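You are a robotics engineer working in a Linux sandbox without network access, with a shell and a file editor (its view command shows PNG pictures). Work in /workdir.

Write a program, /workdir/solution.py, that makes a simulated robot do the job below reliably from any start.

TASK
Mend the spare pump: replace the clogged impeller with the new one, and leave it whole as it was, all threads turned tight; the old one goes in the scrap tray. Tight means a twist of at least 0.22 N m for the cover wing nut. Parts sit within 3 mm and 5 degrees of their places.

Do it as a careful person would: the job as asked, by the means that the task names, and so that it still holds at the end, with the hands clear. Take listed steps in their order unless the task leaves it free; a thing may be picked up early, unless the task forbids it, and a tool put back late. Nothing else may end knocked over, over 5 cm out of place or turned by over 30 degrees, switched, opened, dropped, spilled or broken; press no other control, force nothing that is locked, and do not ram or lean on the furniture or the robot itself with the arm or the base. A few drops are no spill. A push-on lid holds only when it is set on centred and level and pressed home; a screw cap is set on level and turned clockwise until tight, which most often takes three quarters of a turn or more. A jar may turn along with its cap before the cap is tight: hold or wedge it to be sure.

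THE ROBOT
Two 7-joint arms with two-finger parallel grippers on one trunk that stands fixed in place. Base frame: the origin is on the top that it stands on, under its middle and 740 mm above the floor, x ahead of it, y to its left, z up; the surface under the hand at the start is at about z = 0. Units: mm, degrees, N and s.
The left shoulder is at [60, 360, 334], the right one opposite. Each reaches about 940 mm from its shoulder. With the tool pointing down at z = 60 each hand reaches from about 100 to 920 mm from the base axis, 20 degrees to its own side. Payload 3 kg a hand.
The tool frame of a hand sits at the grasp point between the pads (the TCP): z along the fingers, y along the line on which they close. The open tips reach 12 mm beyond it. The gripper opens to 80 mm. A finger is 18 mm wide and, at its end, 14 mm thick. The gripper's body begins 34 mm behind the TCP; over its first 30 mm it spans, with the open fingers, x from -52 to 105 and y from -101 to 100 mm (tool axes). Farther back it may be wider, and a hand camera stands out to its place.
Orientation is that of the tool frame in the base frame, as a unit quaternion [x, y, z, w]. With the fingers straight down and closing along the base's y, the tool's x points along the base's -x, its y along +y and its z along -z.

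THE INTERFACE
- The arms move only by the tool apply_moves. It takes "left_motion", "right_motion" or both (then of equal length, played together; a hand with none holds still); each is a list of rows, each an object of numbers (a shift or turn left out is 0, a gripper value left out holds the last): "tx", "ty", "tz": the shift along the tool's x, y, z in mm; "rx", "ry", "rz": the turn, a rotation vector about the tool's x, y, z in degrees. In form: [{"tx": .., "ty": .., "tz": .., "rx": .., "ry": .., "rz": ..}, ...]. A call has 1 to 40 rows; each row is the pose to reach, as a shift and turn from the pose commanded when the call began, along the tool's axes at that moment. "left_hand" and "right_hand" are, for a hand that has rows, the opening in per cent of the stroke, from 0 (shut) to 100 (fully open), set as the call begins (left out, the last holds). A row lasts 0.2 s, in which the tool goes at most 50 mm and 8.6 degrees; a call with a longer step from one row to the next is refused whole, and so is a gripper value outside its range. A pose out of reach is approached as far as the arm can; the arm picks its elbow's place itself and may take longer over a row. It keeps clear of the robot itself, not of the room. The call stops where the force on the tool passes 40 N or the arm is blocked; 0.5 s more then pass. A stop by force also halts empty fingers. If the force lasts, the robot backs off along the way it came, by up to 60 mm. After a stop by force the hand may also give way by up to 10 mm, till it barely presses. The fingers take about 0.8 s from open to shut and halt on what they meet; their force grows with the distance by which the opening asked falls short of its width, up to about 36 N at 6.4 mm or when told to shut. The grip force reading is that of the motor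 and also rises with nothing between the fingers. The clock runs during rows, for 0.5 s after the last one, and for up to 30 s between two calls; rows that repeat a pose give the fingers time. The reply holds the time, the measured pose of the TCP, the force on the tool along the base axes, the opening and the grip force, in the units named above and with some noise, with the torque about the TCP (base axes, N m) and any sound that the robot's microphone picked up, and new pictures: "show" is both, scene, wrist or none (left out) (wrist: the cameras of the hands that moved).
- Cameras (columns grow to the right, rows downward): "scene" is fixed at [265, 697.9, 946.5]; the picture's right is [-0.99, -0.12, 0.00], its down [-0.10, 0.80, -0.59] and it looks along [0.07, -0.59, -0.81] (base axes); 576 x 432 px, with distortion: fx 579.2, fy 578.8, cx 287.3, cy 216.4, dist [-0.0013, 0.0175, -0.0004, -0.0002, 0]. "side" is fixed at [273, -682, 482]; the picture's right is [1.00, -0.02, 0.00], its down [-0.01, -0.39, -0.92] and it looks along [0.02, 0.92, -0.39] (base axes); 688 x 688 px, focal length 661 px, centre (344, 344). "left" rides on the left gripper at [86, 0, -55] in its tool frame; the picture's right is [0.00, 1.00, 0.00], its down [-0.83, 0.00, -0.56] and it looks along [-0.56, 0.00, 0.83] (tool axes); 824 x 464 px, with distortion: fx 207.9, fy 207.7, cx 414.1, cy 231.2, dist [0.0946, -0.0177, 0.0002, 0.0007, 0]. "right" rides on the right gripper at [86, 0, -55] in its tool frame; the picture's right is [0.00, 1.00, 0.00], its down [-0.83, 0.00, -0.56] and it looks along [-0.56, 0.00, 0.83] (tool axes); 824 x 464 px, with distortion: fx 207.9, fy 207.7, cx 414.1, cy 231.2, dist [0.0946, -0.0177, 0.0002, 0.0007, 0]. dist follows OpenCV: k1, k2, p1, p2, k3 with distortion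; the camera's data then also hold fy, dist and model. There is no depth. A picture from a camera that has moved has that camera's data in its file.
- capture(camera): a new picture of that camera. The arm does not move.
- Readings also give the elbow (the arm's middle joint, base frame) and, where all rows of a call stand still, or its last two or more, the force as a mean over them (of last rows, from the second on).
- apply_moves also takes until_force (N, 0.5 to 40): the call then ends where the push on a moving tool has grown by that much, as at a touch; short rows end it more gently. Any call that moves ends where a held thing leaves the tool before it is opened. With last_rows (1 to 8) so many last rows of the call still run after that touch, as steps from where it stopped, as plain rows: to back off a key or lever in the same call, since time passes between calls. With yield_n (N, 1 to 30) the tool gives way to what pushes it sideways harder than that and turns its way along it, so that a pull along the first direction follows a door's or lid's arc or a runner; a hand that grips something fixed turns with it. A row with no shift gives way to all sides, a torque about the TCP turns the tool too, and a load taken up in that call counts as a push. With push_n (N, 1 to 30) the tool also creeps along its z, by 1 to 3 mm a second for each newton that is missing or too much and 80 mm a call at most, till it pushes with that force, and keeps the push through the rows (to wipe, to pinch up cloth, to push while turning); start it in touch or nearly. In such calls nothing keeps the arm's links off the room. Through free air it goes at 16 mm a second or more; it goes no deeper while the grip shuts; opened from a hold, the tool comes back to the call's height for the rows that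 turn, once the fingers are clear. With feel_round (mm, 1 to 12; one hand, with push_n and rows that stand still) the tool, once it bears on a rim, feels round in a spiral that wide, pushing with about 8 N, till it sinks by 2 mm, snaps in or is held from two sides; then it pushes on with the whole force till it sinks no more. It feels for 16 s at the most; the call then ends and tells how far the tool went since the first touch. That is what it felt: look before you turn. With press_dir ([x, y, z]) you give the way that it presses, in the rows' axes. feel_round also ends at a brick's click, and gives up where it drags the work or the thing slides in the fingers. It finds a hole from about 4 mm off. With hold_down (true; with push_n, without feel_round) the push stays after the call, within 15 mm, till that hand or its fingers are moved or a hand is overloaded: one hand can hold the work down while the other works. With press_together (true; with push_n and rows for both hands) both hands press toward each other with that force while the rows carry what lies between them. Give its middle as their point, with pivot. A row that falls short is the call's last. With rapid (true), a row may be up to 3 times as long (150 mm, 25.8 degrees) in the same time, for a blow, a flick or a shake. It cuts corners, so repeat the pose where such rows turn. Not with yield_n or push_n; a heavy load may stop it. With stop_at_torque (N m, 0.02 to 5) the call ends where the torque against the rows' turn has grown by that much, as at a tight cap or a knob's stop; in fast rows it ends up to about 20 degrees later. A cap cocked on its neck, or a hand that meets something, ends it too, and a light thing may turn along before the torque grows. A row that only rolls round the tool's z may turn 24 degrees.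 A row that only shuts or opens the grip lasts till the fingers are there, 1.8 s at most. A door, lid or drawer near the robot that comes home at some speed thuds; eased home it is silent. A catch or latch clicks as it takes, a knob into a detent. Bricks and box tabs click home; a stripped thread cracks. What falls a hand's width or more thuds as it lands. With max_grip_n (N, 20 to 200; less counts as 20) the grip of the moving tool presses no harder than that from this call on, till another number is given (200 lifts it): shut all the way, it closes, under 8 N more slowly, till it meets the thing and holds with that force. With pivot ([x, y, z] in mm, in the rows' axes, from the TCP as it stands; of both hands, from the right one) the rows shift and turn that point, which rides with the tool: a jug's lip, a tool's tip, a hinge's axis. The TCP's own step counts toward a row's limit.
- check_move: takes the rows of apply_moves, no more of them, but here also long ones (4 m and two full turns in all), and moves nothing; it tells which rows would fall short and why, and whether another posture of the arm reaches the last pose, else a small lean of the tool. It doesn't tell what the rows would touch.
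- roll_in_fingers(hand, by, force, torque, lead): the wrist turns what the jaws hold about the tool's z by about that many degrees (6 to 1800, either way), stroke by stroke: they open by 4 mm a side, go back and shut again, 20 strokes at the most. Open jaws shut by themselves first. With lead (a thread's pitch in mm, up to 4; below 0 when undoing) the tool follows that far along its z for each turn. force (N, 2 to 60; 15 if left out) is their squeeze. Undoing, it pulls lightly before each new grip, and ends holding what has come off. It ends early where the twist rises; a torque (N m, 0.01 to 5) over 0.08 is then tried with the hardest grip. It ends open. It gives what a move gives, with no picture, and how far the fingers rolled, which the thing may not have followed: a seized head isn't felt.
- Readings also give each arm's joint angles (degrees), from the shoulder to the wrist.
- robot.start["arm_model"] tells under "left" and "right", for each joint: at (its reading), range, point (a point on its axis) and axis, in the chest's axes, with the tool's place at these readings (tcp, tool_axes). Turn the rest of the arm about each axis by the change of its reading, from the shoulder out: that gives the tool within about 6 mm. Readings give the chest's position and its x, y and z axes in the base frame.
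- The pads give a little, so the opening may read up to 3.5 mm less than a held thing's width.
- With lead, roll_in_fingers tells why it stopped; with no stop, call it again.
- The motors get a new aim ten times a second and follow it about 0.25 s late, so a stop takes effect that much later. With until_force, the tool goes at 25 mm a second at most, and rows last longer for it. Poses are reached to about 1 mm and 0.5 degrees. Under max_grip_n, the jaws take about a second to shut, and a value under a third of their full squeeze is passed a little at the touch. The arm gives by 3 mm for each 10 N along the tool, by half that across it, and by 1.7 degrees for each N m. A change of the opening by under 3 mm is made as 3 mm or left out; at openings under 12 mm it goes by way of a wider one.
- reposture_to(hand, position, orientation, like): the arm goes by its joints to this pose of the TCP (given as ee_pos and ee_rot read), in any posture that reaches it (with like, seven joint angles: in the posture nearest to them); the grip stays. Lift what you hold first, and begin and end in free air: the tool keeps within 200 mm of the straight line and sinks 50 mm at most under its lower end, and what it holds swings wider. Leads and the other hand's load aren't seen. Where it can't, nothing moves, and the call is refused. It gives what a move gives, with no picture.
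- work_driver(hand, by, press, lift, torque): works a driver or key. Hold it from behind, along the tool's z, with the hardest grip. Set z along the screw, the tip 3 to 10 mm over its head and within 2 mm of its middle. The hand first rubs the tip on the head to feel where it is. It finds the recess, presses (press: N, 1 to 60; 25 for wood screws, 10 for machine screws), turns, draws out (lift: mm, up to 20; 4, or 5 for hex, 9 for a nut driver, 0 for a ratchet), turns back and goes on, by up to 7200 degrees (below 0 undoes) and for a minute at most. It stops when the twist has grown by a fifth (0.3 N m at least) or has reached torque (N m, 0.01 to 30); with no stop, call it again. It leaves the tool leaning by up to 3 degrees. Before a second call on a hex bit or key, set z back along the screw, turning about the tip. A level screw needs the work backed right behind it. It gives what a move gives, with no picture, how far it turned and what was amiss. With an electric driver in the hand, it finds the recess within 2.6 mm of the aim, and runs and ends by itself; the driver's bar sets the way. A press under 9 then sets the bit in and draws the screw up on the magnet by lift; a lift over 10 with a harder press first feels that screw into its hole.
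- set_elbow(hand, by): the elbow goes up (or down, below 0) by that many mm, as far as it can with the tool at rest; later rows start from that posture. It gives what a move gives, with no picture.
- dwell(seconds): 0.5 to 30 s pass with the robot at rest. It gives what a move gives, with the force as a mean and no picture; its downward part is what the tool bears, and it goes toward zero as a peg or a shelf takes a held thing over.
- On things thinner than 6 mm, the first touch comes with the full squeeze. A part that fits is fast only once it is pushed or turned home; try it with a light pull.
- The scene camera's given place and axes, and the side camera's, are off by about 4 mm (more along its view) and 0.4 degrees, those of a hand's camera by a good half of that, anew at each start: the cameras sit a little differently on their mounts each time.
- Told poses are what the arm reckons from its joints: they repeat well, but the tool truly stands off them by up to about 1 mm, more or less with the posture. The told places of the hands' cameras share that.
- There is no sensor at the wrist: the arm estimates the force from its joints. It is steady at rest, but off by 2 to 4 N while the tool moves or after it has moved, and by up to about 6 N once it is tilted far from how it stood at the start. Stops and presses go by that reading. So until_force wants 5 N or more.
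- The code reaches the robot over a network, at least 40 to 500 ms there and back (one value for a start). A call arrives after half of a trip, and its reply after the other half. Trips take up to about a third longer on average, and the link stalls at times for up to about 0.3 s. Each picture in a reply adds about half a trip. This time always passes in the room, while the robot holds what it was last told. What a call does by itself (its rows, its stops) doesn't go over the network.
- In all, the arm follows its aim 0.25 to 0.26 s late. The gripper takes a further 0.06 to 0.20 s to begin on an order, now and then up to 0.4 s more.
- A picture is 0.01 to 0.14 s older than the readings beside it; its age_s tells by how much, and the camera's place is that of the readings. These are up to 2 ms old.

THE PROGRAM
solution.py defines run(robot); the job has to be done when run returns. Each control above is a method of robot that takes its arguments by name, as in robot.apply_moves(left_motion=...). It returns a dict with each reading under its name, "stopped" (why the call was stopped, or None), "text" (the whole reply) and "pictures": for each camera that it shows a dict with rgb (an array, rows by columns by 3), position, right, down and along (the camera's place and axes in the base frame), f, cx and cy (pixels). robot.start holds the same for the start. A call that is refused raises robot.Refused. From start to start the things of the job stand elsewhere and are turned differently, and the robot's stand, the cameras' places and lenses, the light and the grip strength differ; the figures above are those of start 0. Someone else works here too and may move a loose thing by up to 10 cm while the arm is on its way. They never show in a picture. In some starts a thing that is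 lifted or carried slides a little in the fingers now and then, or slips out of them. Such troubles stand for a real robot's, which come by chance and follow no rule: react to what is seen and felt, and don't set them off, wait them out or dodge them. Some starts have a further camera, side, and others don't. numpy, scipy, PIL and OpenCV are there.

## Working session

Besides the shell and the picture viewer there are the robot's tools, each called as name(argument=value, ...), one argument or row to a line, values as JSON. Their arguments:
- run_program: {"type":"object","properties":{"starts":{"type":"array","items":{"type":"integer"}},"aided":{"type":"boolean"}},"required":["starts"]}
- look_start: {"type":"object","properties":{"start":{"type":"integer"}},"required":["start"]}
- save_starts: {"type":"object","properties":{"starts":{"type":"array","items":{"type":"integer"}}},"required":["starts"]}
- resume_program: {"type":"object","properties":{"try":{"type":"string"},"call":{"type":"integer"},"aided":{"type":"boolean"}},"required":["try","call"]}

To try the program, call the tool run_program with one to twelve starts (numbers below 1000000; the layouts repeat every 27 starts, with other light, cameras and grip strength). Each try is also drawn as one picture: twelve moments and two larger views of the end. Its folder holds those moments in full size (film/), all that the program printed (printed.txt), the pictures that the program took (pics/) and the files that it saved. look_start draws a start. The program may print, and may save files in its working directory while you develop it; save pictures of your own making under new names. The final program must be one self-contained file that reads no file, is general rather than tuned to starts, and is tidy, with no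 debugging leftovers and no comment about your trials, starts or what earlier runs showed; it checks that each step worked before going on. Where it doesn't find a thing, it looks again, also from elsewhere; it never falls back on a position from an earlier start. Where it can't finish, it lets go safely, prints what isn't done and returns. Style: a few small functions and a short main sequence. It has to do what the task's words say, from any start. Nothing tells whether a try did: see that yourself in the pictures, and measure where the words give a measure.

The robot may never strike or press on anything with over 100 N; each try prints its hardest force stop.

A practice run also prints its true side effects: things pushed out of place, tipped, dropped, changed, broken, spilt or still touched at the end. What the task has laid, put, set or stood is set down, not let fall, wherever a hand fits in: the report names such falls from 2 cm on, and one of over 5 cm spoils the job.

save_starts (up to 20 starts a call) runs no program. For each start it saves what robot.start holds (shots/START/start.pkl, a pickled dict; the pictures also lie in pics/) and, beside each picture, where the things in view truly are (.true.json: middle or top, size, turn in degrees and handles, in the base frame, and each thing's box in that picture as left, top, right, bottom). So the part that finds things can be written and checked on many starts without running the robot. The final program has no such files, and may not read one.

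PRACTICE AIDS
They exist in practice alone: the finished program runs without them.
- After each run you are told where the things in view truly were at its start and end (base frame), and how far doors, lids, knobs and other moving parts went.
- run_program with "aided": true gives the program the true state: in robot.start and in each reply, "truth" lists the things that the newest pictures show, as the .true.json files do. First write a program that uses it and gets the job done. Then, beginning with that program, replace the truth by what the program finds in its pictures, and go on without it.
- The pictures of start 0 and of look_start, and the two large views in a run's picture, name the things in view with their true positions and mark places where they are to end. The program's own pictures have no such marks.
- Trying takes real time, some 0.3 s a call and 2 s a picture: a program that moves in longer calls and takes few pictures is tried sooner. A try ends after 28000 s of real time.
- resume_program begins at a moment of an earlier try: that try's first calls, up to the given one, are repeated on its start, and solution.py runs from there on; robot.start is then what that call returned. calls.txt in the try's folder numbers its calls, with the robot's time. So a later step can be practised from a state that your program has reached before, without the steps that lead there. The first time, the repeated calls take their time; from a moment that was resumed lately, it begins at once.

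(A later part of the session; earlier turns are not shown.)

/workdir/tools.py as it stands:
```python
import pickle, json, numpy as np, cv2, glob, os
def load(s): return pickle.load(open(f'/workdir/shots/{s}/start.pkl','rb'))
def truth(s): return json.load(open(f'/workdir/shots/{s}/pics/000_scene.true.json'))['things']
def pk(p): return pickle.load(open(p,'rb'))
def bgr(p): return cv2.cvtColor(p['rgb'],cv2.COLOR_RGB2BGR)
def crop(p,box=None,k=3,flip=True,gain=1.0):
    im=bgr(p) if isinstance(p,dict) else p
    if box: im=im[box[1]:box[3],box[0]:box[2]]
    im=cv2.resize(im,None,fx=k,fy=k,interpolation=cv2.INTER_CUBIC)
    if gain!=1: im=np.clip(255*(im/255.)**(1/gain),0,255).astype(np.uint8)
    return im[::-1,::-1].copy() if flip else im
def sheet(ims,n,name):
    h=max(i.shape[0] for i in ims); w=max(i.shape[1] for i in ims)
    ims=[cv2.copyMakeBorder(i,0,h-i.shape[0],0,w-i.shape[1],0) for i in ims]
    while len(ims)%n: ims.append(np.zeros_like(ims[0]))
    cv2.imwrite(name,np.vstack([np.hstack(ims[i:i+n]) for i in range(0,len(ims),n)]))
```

View /workdir/v/a.png

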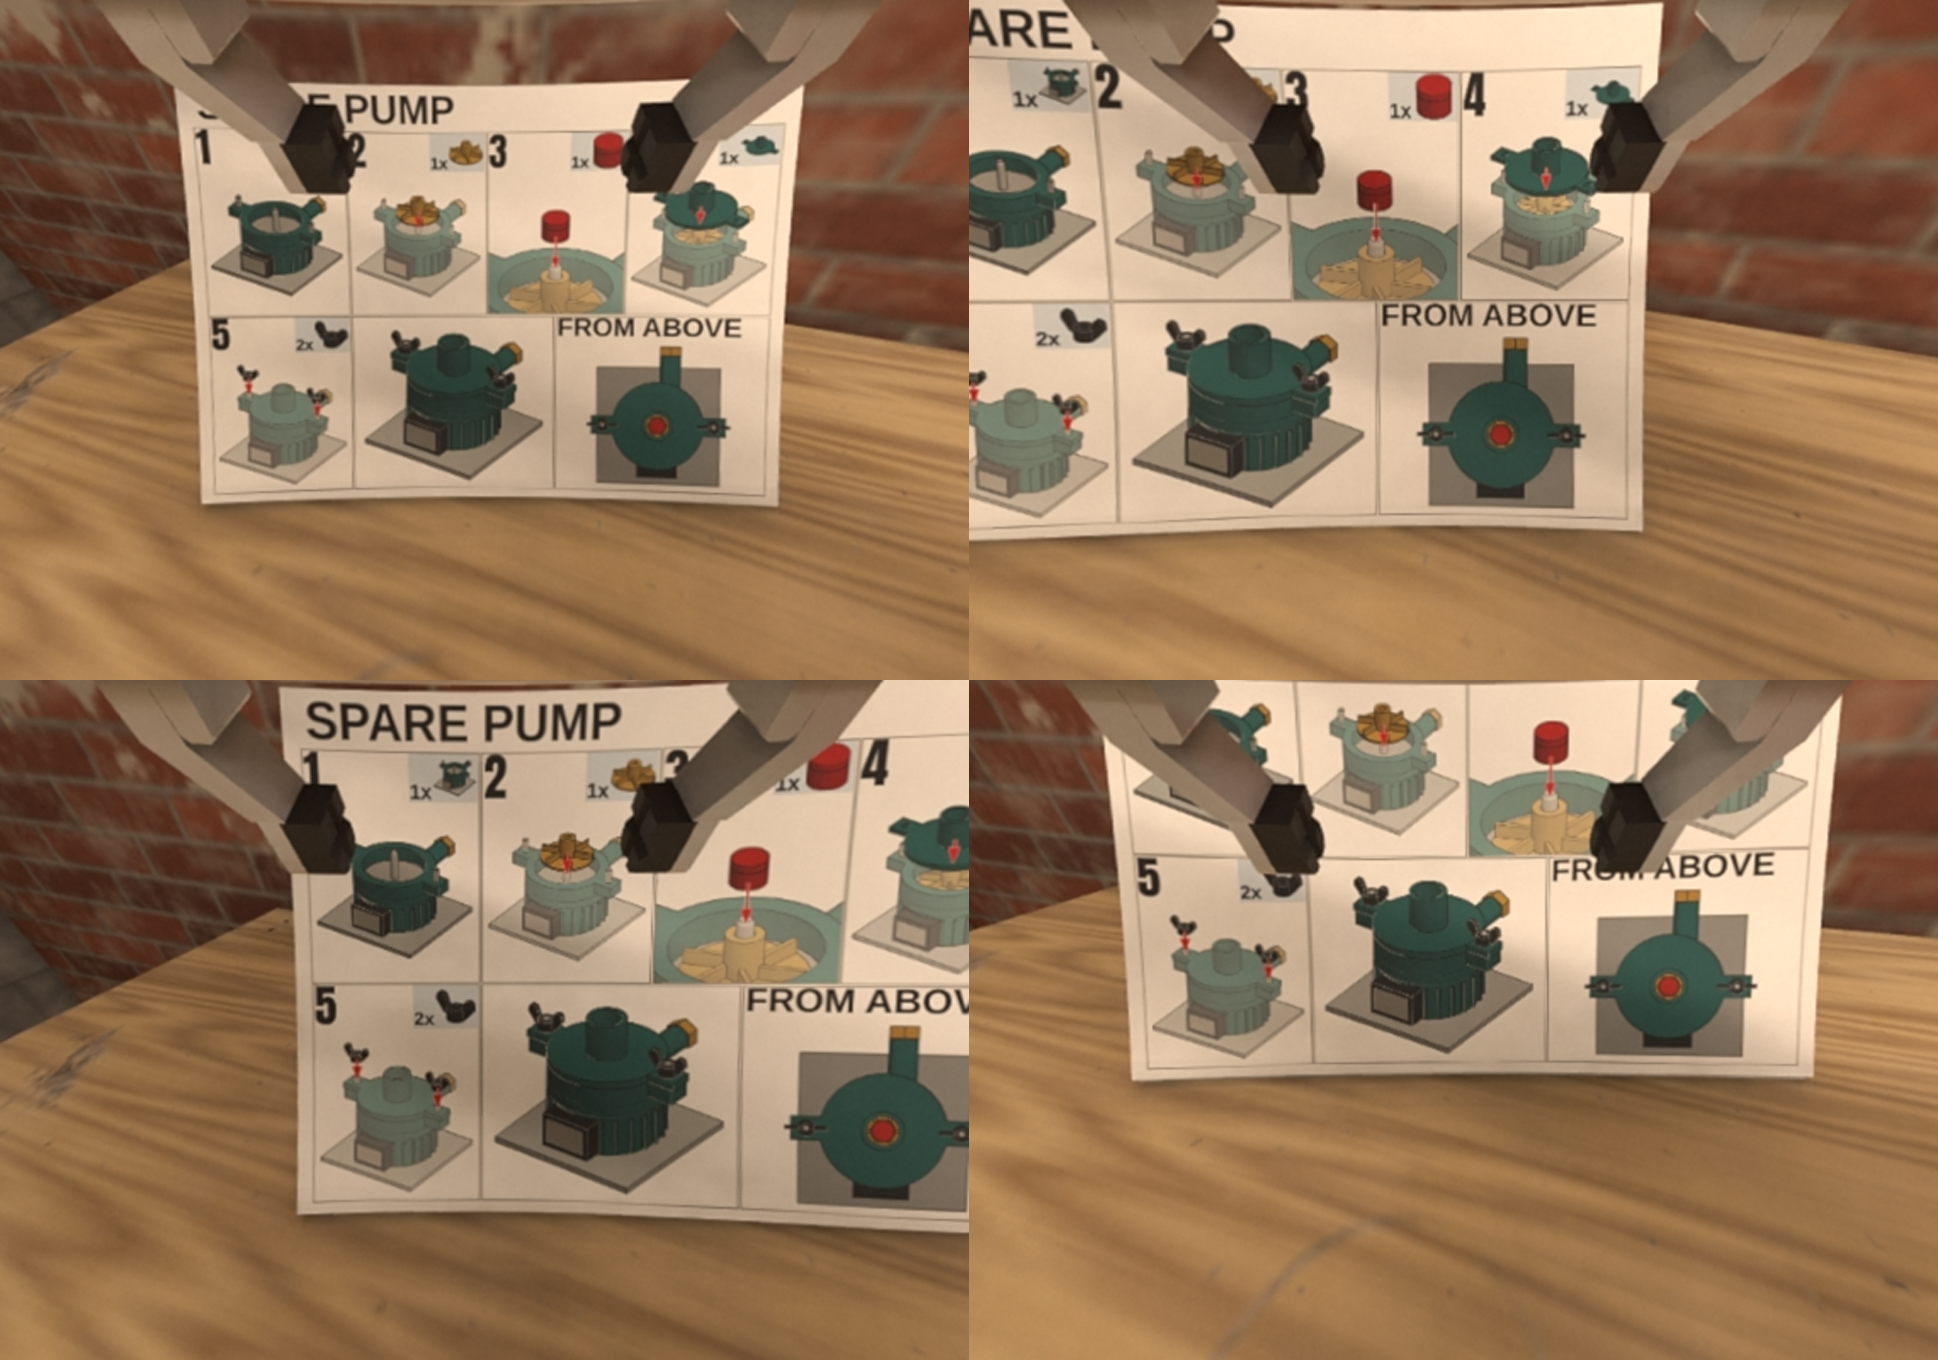

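View /workdir/v/b.png

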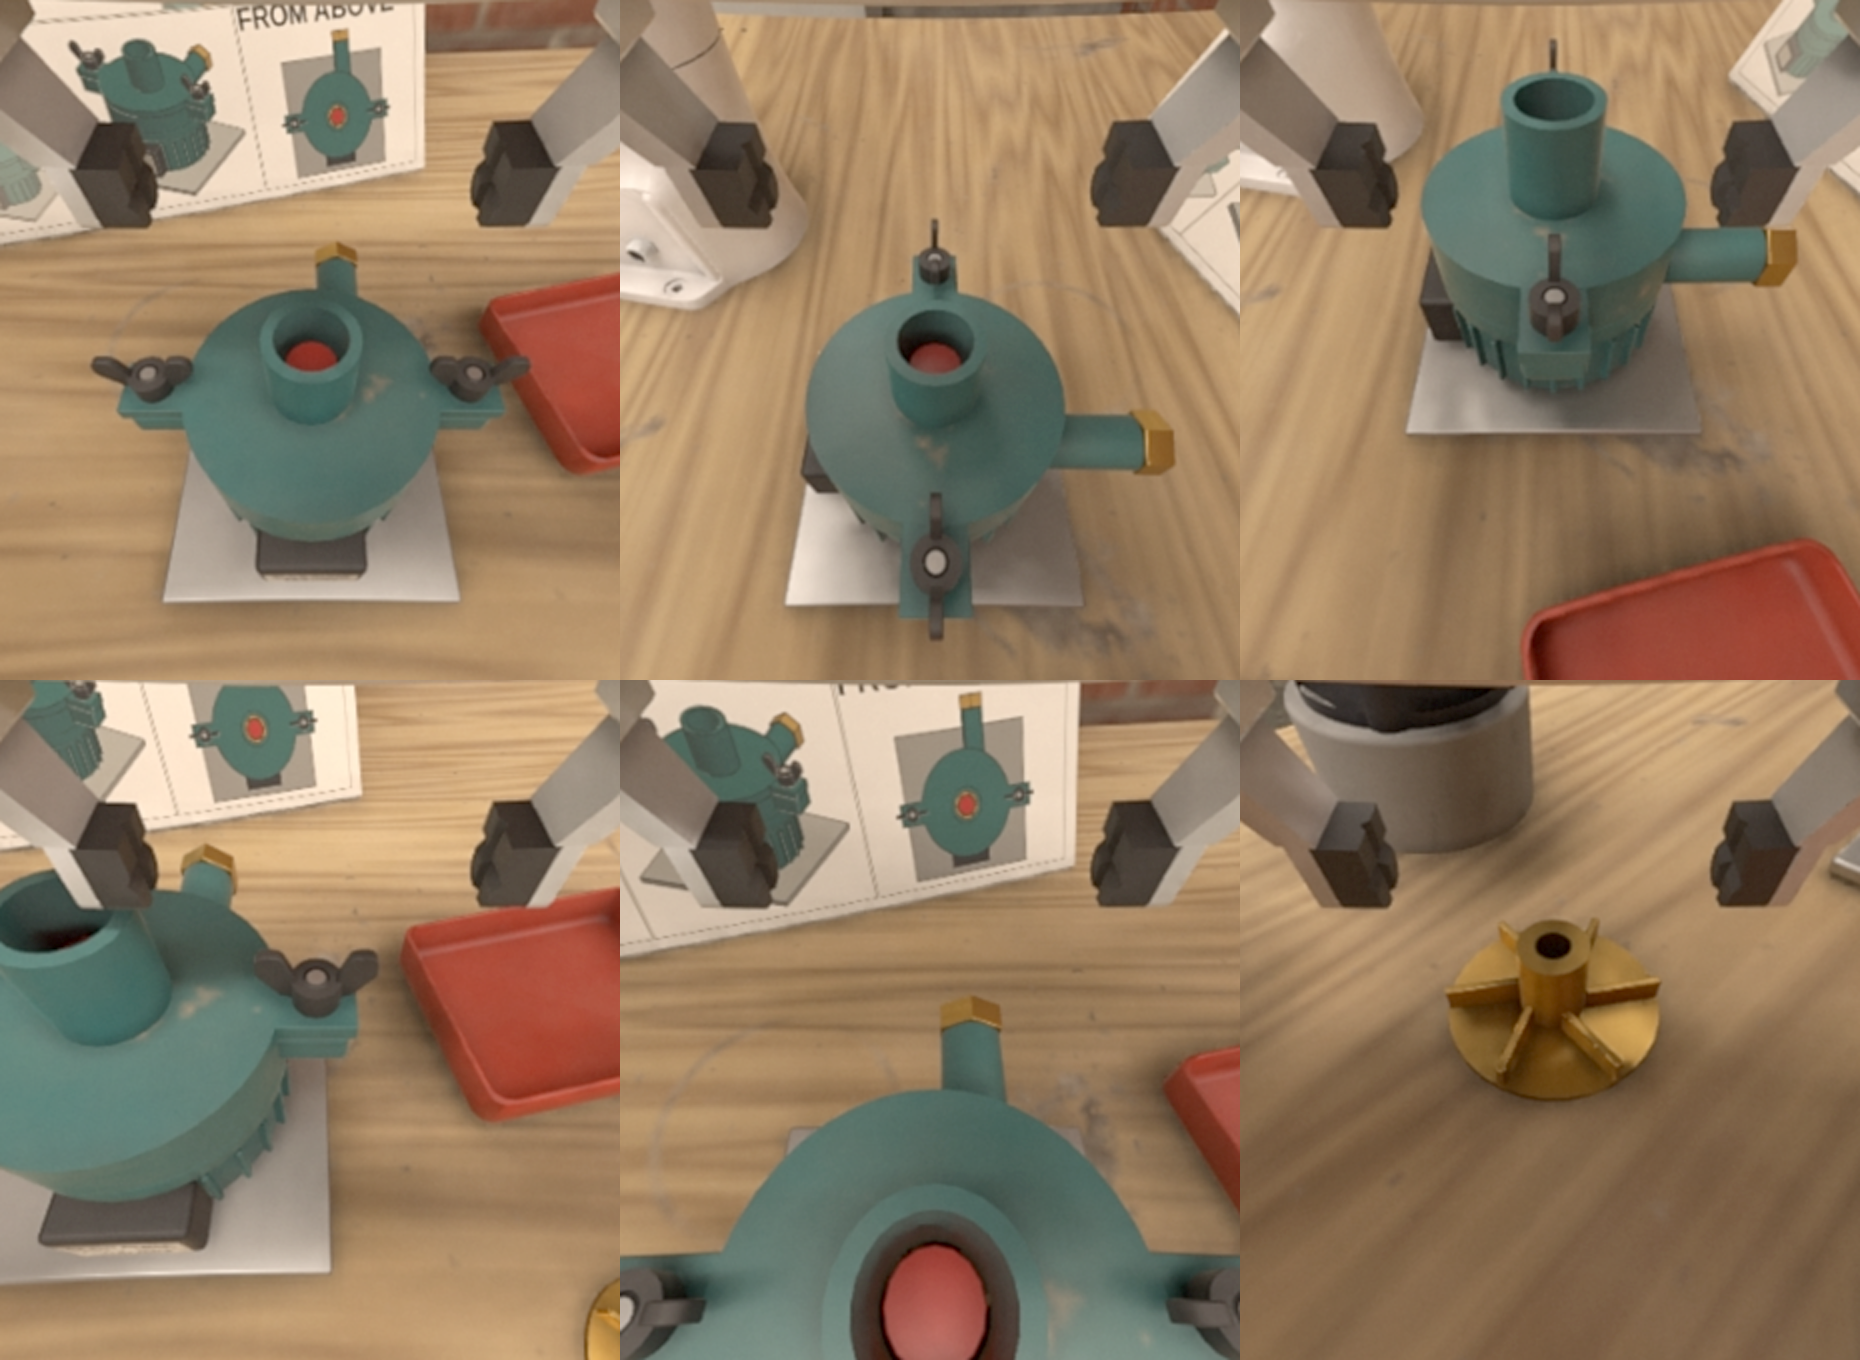

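```bash
cd /workdir; cat >> tools.py <<'E'
def proj(p,X):
    X=np.asarray(X,float); d=X-p['position']
    z=d@p['along']; x=d@p['right']/z; y=d@p['down']/z
    k1,k2,p1,p2,k3=p.get('dist',[0]*5); r2=x*x+y*y; g=1+k1*r2+k2*r2**2+k3*r2**3
    return np.stack([p['cx']+p['f']*(x*g+2*p1*x*y+p2*(r2+2*x*x)),p['cy']+p.get('fy',p['f'])*(y*g+p1*(r2+2*y*y)+2*p2*x*y)],-1)
def ortho(p,c,z,half,res=0.2,grid=10,gain=1.4,ax=((0,-1,0),(-1,0,0))):
    s=np.arange(-half,half+res/2,res); U,V=np.meshgrid(s,s)
    X=np.r_[c[:2],z]+U[...,None]*np.array(ax[0])+V[...,None]*np.array(ax[1])
    uv=proj(p,X).astype(np.float32)
    im=cv2.remap(bgr(p),uv[...,0],uv[...,1],cv2.INTER_CUBIC)
    im=np.clip(255*(im/255.)**(1/gain),0,255).astype(np.uint8)
    if grid:
        o=im.copy()
        for g in np.arange(-(half//grid)*grid,half+1,grid):
            k=int(round((g+half)/res)); col=(0,255,255) if g==0 else (255,255,255)
            cv2.line(o,(k,0),(k,len(s)),col,1); cv2.line(o,(0,k),(len(s),k),col,1)
        im=cv2.addWeighted(im,.7,o,.3,0)
    return im
E
python3 -c "
from tools import *
d='runs/003_start0/'
P={i:pk(d+f'{i}.pkl') for i in ['p0','p1','p2','p3','p4','i0']}
sheet([ortho(P['p0'],(245,150),94,90,.3),ortho(P['p1'],(245,150),94,90,.3),ortho(P['p0'],(245,150),131,30,.1,5),
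 ortho(P['p1'],(245,82),105,30,.1,5),ortho(P['p3'],(245,82),105,30,.1,5,ax=((0,-1,0),(0,0,-1))),ortho(P['i0'],(138,-53),30,45,.15,5)],3,'v/b.png')
"
```

```text
(no output)
```

View /workdir/v/b.png

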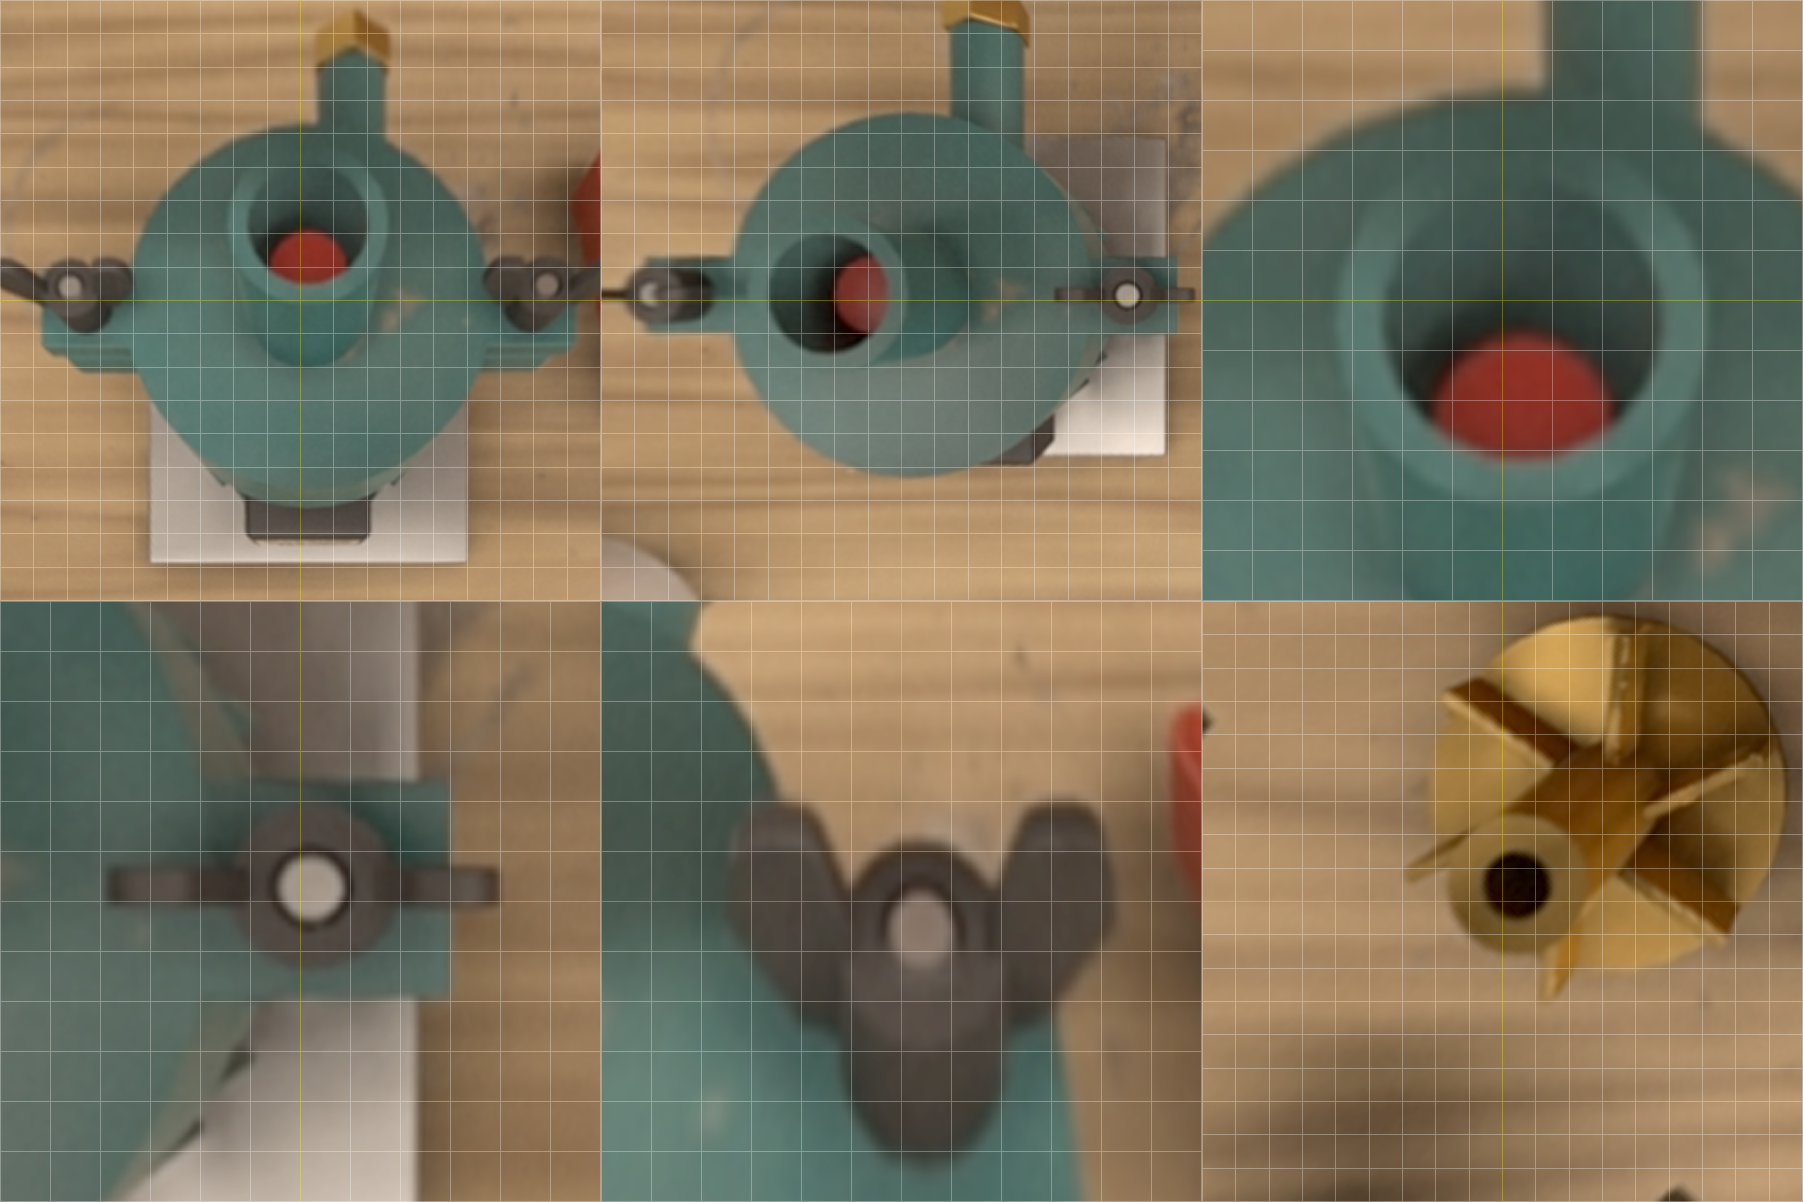

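```bash
cd /workdir; cat > dev/lib0.py <<'E'
import numpy as np, cv2, pickle, time
from scipy.spatial.transform import Rotation as Rot
KEYS = ('tx', 'ty', 'tz', 'rx', 'ry', 'rz')
def down(yaw=0.0, lean=0.0):
    """tool pointing down; yaw 0: camera on the robot's side, looking ahead"""
    return (Rot.from_euler('z', yaw, degrees=True) * Rot.from_euler('y', 180 - lean, degrees=True))

class Arm:
    def __init__(s, robot, side):
        s.r, s.side = robot, side
        s.st = robot.start
        if s.side + '_ee_pos' not in s.st: s.st = robot.dwell(seconds=0.5)
        s.sync()
    def sync(s): s.cp, s.cr = s.pos, s.rot
    @property
    def pos(s): return np.array(s.st[s.side + '_ee_pos'], float)
    @property
    def rot(s): return Rot.from_quat(s.st[s.side + '_ee_rot'])
    @property
    def gap(s): return s.st[s.side + '_finger_gap']
    @property
    def yaw(s):
        x = s.cr.apply([-1, 0, 0]); return np.degrees(np.arctan2(x[1], x[0]))
    def log(s, tag='', q=False):
        g = lambda k: s.st[s.side + '_' + k]
        e = (s.rot * down().inv()).as_euler('xyz', degrees=True).round(1)
        print(f"{tag:8s} t={s.st['time_s']:.1f} p={g('ee_pos')} d={(s.pos-s.cp).round(1)} e={e} F={g('force')} M={g('moment')} gap={g('finger_gap')} gf={g('gripper_force')} q7={g('joint angles') if q else g('joint angles')[6]} {s.st['stopped'] or ''}")
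        extra = [l for l in s.st['text'].split('\n') if l and not l.startswith(('left_', 'right_', 'chest', 'time_s', 'right joints allow', 'left joints allow'))]
        if extra: print('      ', extra)
    def rows(s, rows, hand=None, tag='', **kw):
        a = {s.side + '_motion': [dict(zip(KEYS, map(float, r))) for r in rows]}
        if hand is not None: a[s.side + '_hand'] = float(np.clip(hand / 0.8, 0, 100))
        s.st = s.r.apply_moves(**a, **kw)
        s.cp, s.cr = s.cp + s.cr.apply(rows[-1][:3]), s.cr * Rot.from_rotvec(rows[-1][3:], degrees=True)
        s.log(tag)
        if s.st['stopped'] or 'push_n' in kw or 'yield_n' in kw: s.sync()
        return s.st
    def to(s, pos, rot=None, step=40, turn=8, hand=None, hold=0, tag='to', **kw):
        p0, r0 = s.cp, s.cr
        rot = r0 if rot is None else rot
        d = r0.inv().apply(np.asarray(pos, float) - p0)
        rv = (r0.inv() * rot).as_rotvec(degrees=True)
        n = int(max(1, np.ceil(np.linalg.norm(d) / step), np.ceil(np.linalg.norm(rv) / turn)))
        n = min(n, 40 - hold)
        return s.rows([np.r_[d, rv] * min(1, k / n) for k in range(1, n + 1 + hold)], hand, tag, **kw)
    def fine(s, pos, rot=None, n=2):
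        rot = s.cr if rot is None else rot
        s.to(pos, rot, hold=2)
        for i in range(n):
            s.sync(); s.to(pos, rot, hold=2, tag='fine')
        s.cp, s.cr = np.array(pos, float), rot
    def roll(s, deg, dz=0, turn=22, hand=None, **kw):
        n = int(np.ceil(abs(deg) / turn))
        return s.rows([np.array([0, 0, dz, 0, 0, deg]) * k / n for k in range(1, n + 1)], hand, 'roll', **kw)
    def grip(s, gap, n=1, **kw):
        return s.rows([np.zeros(6)] * n, gap, 'grip', **kw)
    def call(s, name, **kw):
        s.st = getattr(s.r, name)(**kw); s.log(name); s.sync()
    def look(s, name=None, cam=None):
        r = s.r.capture(camera=cam or s.side)
        p = r['pictures'][cam or s.side]
        if name:
            pickle.dump(dict(p, ee_pos=s.st[s.side+'_ee_pos'], ee_rot=s.st[s.side+'_ee_rot'], truth=r.get('truth')), open(name + '.pkl', 'wb'))
        s.truth = r.get('truth')
        return p
    def tell(s, *names):
        for t in s.truth:
            if any(n in t['name'] for n in names): print('   TRUTH', {k: v for k, v in t.items() if k not in ('box', 'size')})
def find(robot, name):
    return [t for t in robot.start['truth'] if t['name'] == name]
E
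cat > dev/e2.py <<'E'
def run(robot):
    a = Arm(robot, 'right')
    a.to([300, 50, 300], down(0))
    a.to([245, 82, 150], down(0))
    a.grip(80, 2); a.grip(80, 4); a.call('dwell', seconds=2)
    a.fine([245, 82, 150], down(0), 3)
    a.to([245, 82, 150], down(90), hand=40)
    a.fine([245, 82, 150], down(90))
    a.to([245, 82, 108], step=10, hold=2)
    a.look('n0')
    a.grip(0)
    a.look('n1'); a.tell('nut')
    a.roll(-90, turn=10, dz=-.3)
    a.look('n2'); a.tell('nut')
    a.roll(-45, turn=15, dz=-.15)
    a.grip(0,3)
    a.look('n3'); a.tell('nut')
    a.grip(50)
    a.roll(180)
    a.look('n4'); a.tell('nut')
    a.grip(0)
    a.roll(-180, dz=-.6)
    a.grip(0,3)
    a.look('n5'); a.tell('nut')
    a.grip(50)
    a.roll(180)
    a.grip(0)
    a.call('roll_in_fingers', hand='right', by=-720, force=20, lead=-1.25)
    a.look('n6'); a.tell('nut')
E
cat dev/lib0.py dev/e2.py > solution.py
```

```text
(no output)
```

run_program(
  starts=[0],
  aided=true,
)

```text
start 0: the program ran to its end; ended at 104 s after 34 calls; force stops 0; side effects: none; picture: runs/004_start0/film.png
truly, at the start (base frame, mm): new impeller middle [138.0, -53.0, 15.0], turned -27.0 degrees; pump cover middle [245.0, 150.0, 106.0], turned -90.0 degrees; shaft cap middle [245.0, 150.0, 105.0], turned -90.0 degrees; cover wing nut middle [245.0, 218.0, 105.0], turned -90.0 degrees; cover wing nut middle [245.0, 82.0, 105.0], turned -90.0 degrees; scrap top [307.0, -58.0, 4.0], turned -76.0 degrees; pump leaflet middle [567.0, 267.0, 133.0], turned -73.0 degrees
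truly, at the end (base frame, mm): new impeller middle [138.0, -53.0, 15.0], turned -27.0 degrees; pump cover middle [245.0, 150.0, 106.0], turned -90.0 degrees; shaft cap middle [245.0, 150.0, 105.0], turned -90.0 degrees; cover wing nut middle [245.0, 218.0, 105.0], turned -90.0 degrees; cover wing nut middle [245.0, 82.0, 109.0], turned -166.0 degrees; scrap top [307.0, -58.0, 4.0], turned -76.0 degrees; spare pump body middle [258.0, 150.0, 53.0], turned -90.0 degrees; scrap tray middle [307.0, -58.0, 14.0], turned -76.0 degrees; penlight middle [190.0, -210.0, 11.0], turned 1.0 degrees; grease tub middle [30.0, -170.0, 35.0], turned -86.0 degrees; pump leaflet middle [567.0, 267.0, 133.0], turned -73.0 degrees
.5] e=[  -0.     0.3 -135.1] F=[-2.1, -0.5, 2.4] M=[-0.18, -0.39, 0.03] gap=15.0 gf=36.6 q7=-134.8 
   TRUTH {'name': 'cover wing nut', 'centre': [245.0, 218.0, 105.0], 'yaw': -90.0, 'tilt': 0, 'foot_top_z': [94.0, 116.0]}
   TRUTH {'name': 'cover wing nut', 'centre': [245.0, 82.0, 105.0], 'yaw': 23.0, 'tilt': 0, 'foot_top_z': [94.0, 117.0]}
grip     t=31.7 p=[245.1, 81.8, 107.8] d=[ 0.1 -0.2 -0.7] e=[   0.     0.4 -135.2] F=[-1.6, 0.5, 0.6] M=[-0.11, -0.26, -0.01] gap=50.2 gf=0.1 q7=-134.7 
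roll     t=34.2 p=[244.6, 81.3, 107.9] d=[-0.4 -0.7 -0.5] e=[-0.1 -0.2 44.4] F=[-1.1, -0.1, -0.1] M=[0.0, -0.17, 0.0] gap=50.2 gf=0.1 q7=30.7 
   TRUTH {'name': 'cover wing nut', 'centre': [245.0, 218.0, 105.0], 'yaw': -90.0, 'tilt': 0, 'foot_top_z': [94.0, 116.0]}
   TRUTH {'name': 'cover wing nut', 'centre': [245.0, 82.0, 105.0], 'yaw': 23.0, 'tilt': 0, 'foot_top_z': [94.0, 117.0]}
grip     t=35.7 p=[244.7, 81.3, 107.9] d=[-0.3 -0.7 -0.5] e=[-0.1 -0.2 44.9] F=[-1.4, -0.4, 0.1] M=[-0.03, -0.22, -0.06] gap=15.0 gf=35.9 q7=30.2 
roll     t=38.2 p=[245.6, 82.1, 108.4] d=[ 0.6  0.1 -0.6] e=[ 1.00e-01  5.00e-01 -1.35e+02] F=[1.2, 0.3, -0.1] M=[0.1, -0.03, -0.02] gap=15.0 gf=35.7 q7=-135.3 
grip     t=39.4 p=[245.6, 82.1, 108.4] d=[ 0.6  0.1 -0.6] e=[   0.     0.4 -135. ] F=[0.0, 0.3, -0.4] M=[0.03, -0.04, 0.0] gap=15.0 gf=36.1 q7=-135.3 
   TRUTH {'name': 'cover wing nut', 'centre': [245.0, 218.0, 105.0], 'yaw': -90.0, 'tilt': 0, 'foot_top_z': [94.0, 116.0]}
   TRUTH {'name': 'cover wing nut', 'centre': [245.0, 82.0, 106.0], 'yaw': -157.0, 'tilt': 0, 'foot_top_z': [95.0, 117.0]}
grip     t=41.0 p=[245.6, 82.1, 108.4] d=[ 0.6  0.1 -0.6] e=[   0.     0.4 -135. ] F=[-0.5, -0.1, -0.6] M=[0.03, -0.09, -0.05] gap=50.2 gf=0.0 q7=-135.3 
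roll     t=43.5 p=[245.4, 81.8, 108.6] d=[ 0.4 -0.2 -0.5] e=[-0.1 -0.2 44.4] F=[-0.9, -1.2, -1.0] M=[-0.06, -0.21, 0.03] gap=50.2 gf=0.1 q7=30.6 
grip     t=44.8 p=[245.3, 81.8, 108.3] d=[ 0.3 -0.2 -0.8] e=[-0.2 -0.2 45.3] F=[-1.3, -1.8, -0.6] M=[0.13, -0.11, -0.04] gap=15.0 gf=36.3 q7=29.8 
roll_in_fingers t=103.4 p=[244.9, 81.5, 111.3] d=[-0.1 -0.5  2.2] e=[-6.00e-01 -1.00e-01 -1.35e+02] F=[-1.9, -0.5, -0.6] M=[0.02, -0.3, -0.03] gap=44.8 gf=0.1 q7=-132.4 
       ['fingers rolled: -720.0', 'strokes: 5']
   TRUTH {'name': 'cover wing nut', 'centre': [245.0, 218.0, 105.0], 'yaw': -90.0, 'tilt': 0, 'foot_top_z': [94.0, 116.0]}
   TRUTH {'name': 'cover wing nut', 'centre': [245.0, 82.0, 109.0], 'yaw': -166.0, 'tilt': 0, 'foot_top_z': [97.0, 120.0]}
```

```bash
cd /workdir; d=$(ls -d runs/* | tail -1); cat $d/printed.txt | cut -c1-400; python3 -c "
from tools import *
sheet([crop(pk('$d/'+f'n{i}.pkl'),(310,200,520,400),2.2,gain=1.6) for i in range(7)],4,'v/b.png')"
```

```text
to       t=2.2 p=[299.9, 49.9, 299.0] d=[-0.1 -0.1 -1. ] e=[ 0.  -0.1  0. ] F=[-0.9, 0.3, 0.8] M=[-0.05, -0.21, -0.05] gap=80.0 gf=0.1 q7=56.7 
to       t=3.9 p=[244.6, 82.4, 149.8] d=[-0.4  0.4 -0.2] e=[-0.1  0.  -0. ] F=[-1.3, -0.2, -0.5] M=[-0.04, -0.09, -0.07] gap=80.0 gf=0.1 q7=71.1 
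grip     t=5.0 p=[244.9, 82.1, 150.1] d=[-0.1  0.1  0.1] e=[0. 0. 0.] F=[-1.1, -0.4, 0.0] M=[-0.02, -0.08, -0.06] gap=80.0 gf=0.0 q7=71.0 
grip     t=6.5 p=[244.8, 82.1, 150.1] d=[-0.2  0.1  0.1] e=[0. 0. 0.] F=[-1.0, -0.4, -0.2] M=[-0.07, -0.04, -0.06] gap=80.0 gf=0.1 q7=71.0 
dwell    t=9.1 p=[244.8, 82.1, 150.1] d=[-0.2  0.1  0.1] e=[0. 0. 0.] F=[-1.1, -0.4, -0.3] M=[-0.05, -0.06, -0.04] gap=80.0 gf=0.0 q7=71.0 
to       t=10.4 p=[244.8, 82.1, 150.1] d=[-0.2  0.1  0.1] e=[0. 0. 0.] F=[-1.2, -0.4, -0.2] M=[-0.04, -0.06, -0.06] gap=80.0 gf=0.0 q7=71.0 
fine     t=11.6 p=[244.8, 82.1, 150.1] d=[-0.2  0.1  0.1] e=[0. 0. 0.] F=[-1.0, -0.4, -0.2] M=[-0.05, -0.05, -0.04] gap=80.0 gf=0.1 q7=71.0 
fine     t=12.9 p=[245.6, 81.9, 149.6] d=[ 0.6 -0.1 -0.4] e=[0. 0. 0.] F=[-0.2, 0.2, -1.2] M=[-0.1, -0.1, -0.06] gap=80.0 gf=0.1 q7=70.9 
fine     t=14.2 p=[245.6, 81.9, 149.7] d=[ 0.6 -0.1 -0.3] e=[0. 0. 0.] F=[-0.3, 0.2, -1.3] M=[-0.08, -0.1, -0.08] gap=80.0 gf=0.0 q7=70.9 
to       t=17.3 p=[245.3, 82.0, 149.7] d=[ 0.3  0.  -0.3] e=[ 0.1  0.1 90.2] F=[-1.8, 0.2, -0.8] M=[0.11, -0.22, -0.21] gap=40.0 gf=0.1 q7=-17.7 
to       t=18.6 p=[245.1, 82.0, 149.7] d=[ 0.1  0.  -0.3] e=[ 0.1  0.1 90. ] F=[-1.9, 0.3, -0.9] M=[0.11, -0.23, -0.22] gap=40.0 gf=0.1 q7=-17.5 
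fine     t=19.8 p=[245.0, 81.9, 150.8] d=[ 0.  -0.1  0.8] e=[ 0.1  0.1 90. ] F=[-1.5, 0.6, -1.4] M=[0.1, -0.19, -0.15] gap=40.0 gf=0.1 q7=-17.6 
fine     t=21.1 p=[245.1, 81.9, 149.5] d=[ 0.1 -0.1 -0.5] e=[ 0.1  0.1 90. ] F=[-1.0, 0.2, -0.3] M=[0.19, -0.18, -0.12] gap=40.0 gf=0.0 q7=-17.5 
to       t=23.1 p=[245.2, 82.3, 107.5] d=[ 0.2  0.3 -0.5] e=[ 0.1  0.1 90. ] F=[-1.9, 0.3, 1.2] M=[-0.03, -0.35, -0.03] gap=40.0 gf=0.0 q7=-12.0 
grip     t=24.7 p=[245.2, 82.3, 107.5] d=[ 0.2  0.3 -0.5] e=[-0.4  0.1 90.1] F=[-0.8, 0.0, -0.9] M=[-0.04, -0.45, -0.06] gap=16.0 gf=35.6 q7=-11.4 
   TRUTH {'name': 'cover wing nut', 'centre': [245.0, 218.0, 105.0], 'yaw': -90.0, 'tilt': 0, 'foot_top_z': [94.0, 116.0]}
   TRUTH {'name': 'cover wing nut', 'centre': [245.0, 82.0, 105.0], 'yaw': -90.0, 'tilt': 0, 'foot_top_z': [94.0, 116.0]}
roll     t=27.6 p=[245.0, 82.0, 107.7] d=[ 0.   0.  -0.6] e=[-1.0e-01 -1.0e-01 -1.8e+02] F=[-1.3, -1.6, -0.6] M=[0.08, -0.14, -0.1] gap=15.0 gf=35.8 q7=-95.3 
   TRUTH {'name': 'cover wing nut', 'centre': [245.0, 218.0, 105.0], 'yaw': -90.0, 'tilt': 0, 'foot_top_z': [94.0, 116.0]}
   TRUTH {'name': 'cover wing nut', 'centre': [245.0, 82.0, 105.0], 'yaw': -22.0, 'tilt': 0, 'foot_top_z': [94.0, 117.0]}
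roll     t=29.1 p=[245.1, 81.8, 107.9] d=[ 0.1 -0.2 -0.5] e=[  -0.     0.3 -135. ] F=[-1.3, 0.5, 1.2] M=[-0.16, -0.19, 0.01] gap=15.0 gf=35.9 q7=-134.9 
grip     t=30.3 p=[245.1, 81.8, 107.9] d=[ 0.1 -0.2 -0.5] e=[  -0.     0.3 -135.1] F=[-2.1, -0.5, 2.4] M=[-0.18, -0.39, 0.03] gap=15.0 gf=36.6 q7=-134.8 
   TRUTH {'name': 'cover wing nut', 'centre': [245.0, 218.0, 105.0], 'yaw': -90.0, 'tilt': 0, 'foot_top_z': [94.0, 116.0]}
   TRUTH {'name': 'cover wing nut', 'centre': [245.0, 82.0, 105.0], 'yaw': 23.0, 'tilt': 0, 'foot_top_z': [94.0, 117.0]}
grip     t=31.7 p=[245.1, 81.8, 107.8] d=[ 0.1 -0.2 -0.7] e=[   0.     0.4 -135.2] F=[-1.6, 0.5, 0.6] M=[-0.11, -0.26, -0.01] gap=50.2 gf=0.1 q7=-134.7 
roll     t=34.2 p=[244.6, 81.3, 107.9] d=[-0.4 -0.7 -0.5] e=[-0.1 -0.2 44.4] F=[-1.1, -0.1, -0.1] M=[0.0, -0.17, 0.0] gap=50.2 gf=0.1 q7=30.7 
   TRUTH {'name': 'cover wing nut', 'centre': [245.0, 218.0, 105.0], 'yaw': -90.0, 'tilt': 0, 'foot_top_z': [94.0, 116.0]}
   TRUTH {'name': 'cover wing nut', 'centre': [245.0, 82.0, 105.0], 'yaw': 23.0, 'tilt': 0, 'foot_top_z': [94.0, 117.0]}
grip     t=35.7 p=[244.7, 81.3, 107.9] d=[-0.3 -0.7 -0.5] e=[-0.1 -0.2 44.9] F=[-1.4, -0.4, 0.1] M=[-0.03, -0.22, -0.06] gap=15.0 gf=35.9 q7=30.2 
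roll     t=38.2 p=[245.6, 82.1, 108.4] d=[ 0.6  0.1 -0.6] e=[ 1.00e-01  5.00e-01 -1.35e+02] F=[1.2, 0.3, -0.1] M=[0.1, -0.03, -0.02] gap=15.0 gf=35.7 q7=-135.3 
grip     t=39.4 p=[245.6, 82.1, 108.4] d=[ 0.6  0.1 -0.6] e=[   0.     0.4 -135. ] F=[0.0, 0.3, -0.4] M=[0.03, -0.04, 0.0] gap=15.0 gf=36.1 q7=-135.3 
   TRUTH {'name': 'cover wing nut', 'centre': [245.0, 218.0, 105.0], 'yaw': -90.0, 'tilt': 0, 'foot_top_z': [94.0, 116.0]}
   TRUTH {'name': 'cover wing nut', 'centre': [245.0, 82.0, 106.0], 'yaw': -157.0, 'tilt': 0, 'foot_top_z': [95.0, 117.0]}
grip     t=41.0 p=[245.6, 82.1, 108.4] d=[ 0.6  0.1 -0.6] e=[   0.     0.4 -135. ] F=[-0.5, -0.1, -0.6] M=[0.03, -0.09, -0.05] gap=50.2 gf=0.0 q7=-135.3 
roll     t=43.5 p=[245.4, 81.8, 108.6] d=[ 0.4 -0.2 -0.5] e=[-0.1 -0.2 44.4] F=[-0.9, -1.2, -1.0] M=[-0.06, -0.21, 0.03] gap=50.2 gf=0.1 q7=30.6 
grip     t=44.8 p=[245.3, 81.8, 108.3] d=[ 0.3 -0.2 -0.8] e=[-0.2 -0.2 45.3] F=[-1.3, -1.8, -0.6] M=[0.13, -0.11, -0.04] gap=15.0 gf=36.3 q7=29.8 
roll_in_fingers t=103.4 p=[244.9, 81.5, 111.3] d=[-0.1 -0.5  2.2] e=[-6.00e-01 -1.00e-01 -1.35e+02] F=[-1.9, -0.5, -0.6] M=[0.02, -0.3, -0.03] gap=44.8 gf=0.1 q7=-132.4 
       ['fingers rolled: -720.0', 'strokes: 5']
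   TRUTH {'name': 'cover wing nut', 'centre': [245.0, 218.0, 105.0], 'yaw': -90.0, 'tilt': 0, 'foot_top_z': [94.0, 116.0]}
   TRUTH {'name': 'cover wing nut', 'centre': [245.0, 82.0, 109.0], 'yaw': -166.0, 'tilt': 0, 'foot_top_z': [97.0, 120.0]}
```

View /workdir/v/b.png

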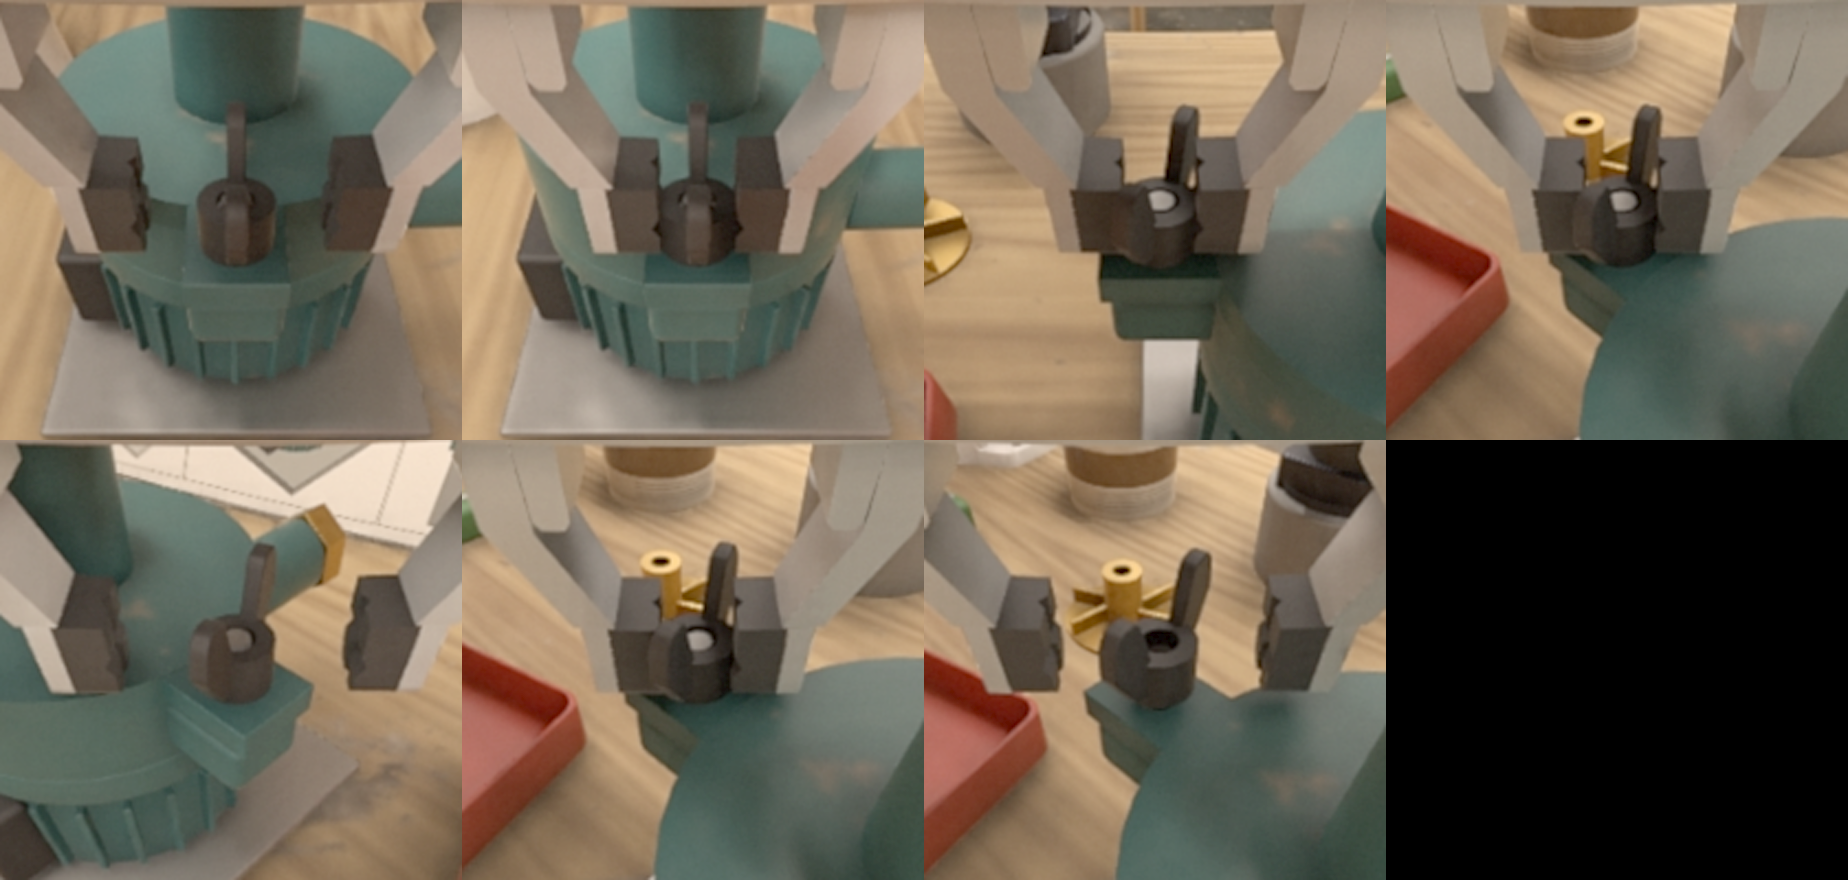

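```bash
cd /workdir; tail -5 runs/004_start0/calls.txt; cat > dev/e3.py <<'E'
def run(robot):
    a = Arm(robot, 'right')
    for i in range(3):
        t=time.time()
        a.call('roll_in_fingers', hand='right', by=-1800, force=20, lead=-1.25)
        print(time.time()-t)
        a.look(f'n{i}'); a.tell('nut')
        if a.gap < 25: break
    a.to(a.cp + [0,0,30], step=10)
    a.look('n3'); a.tell('nut')
E
cat dev/lib0.py dev/e3.py > solution.py
```

```text
30 41.0 s apply_moves
31 43.5 s apply_moves
32 44.8 s apply_moves
33 103.4 s roll_in_fingers
34 103.6 s capture
```

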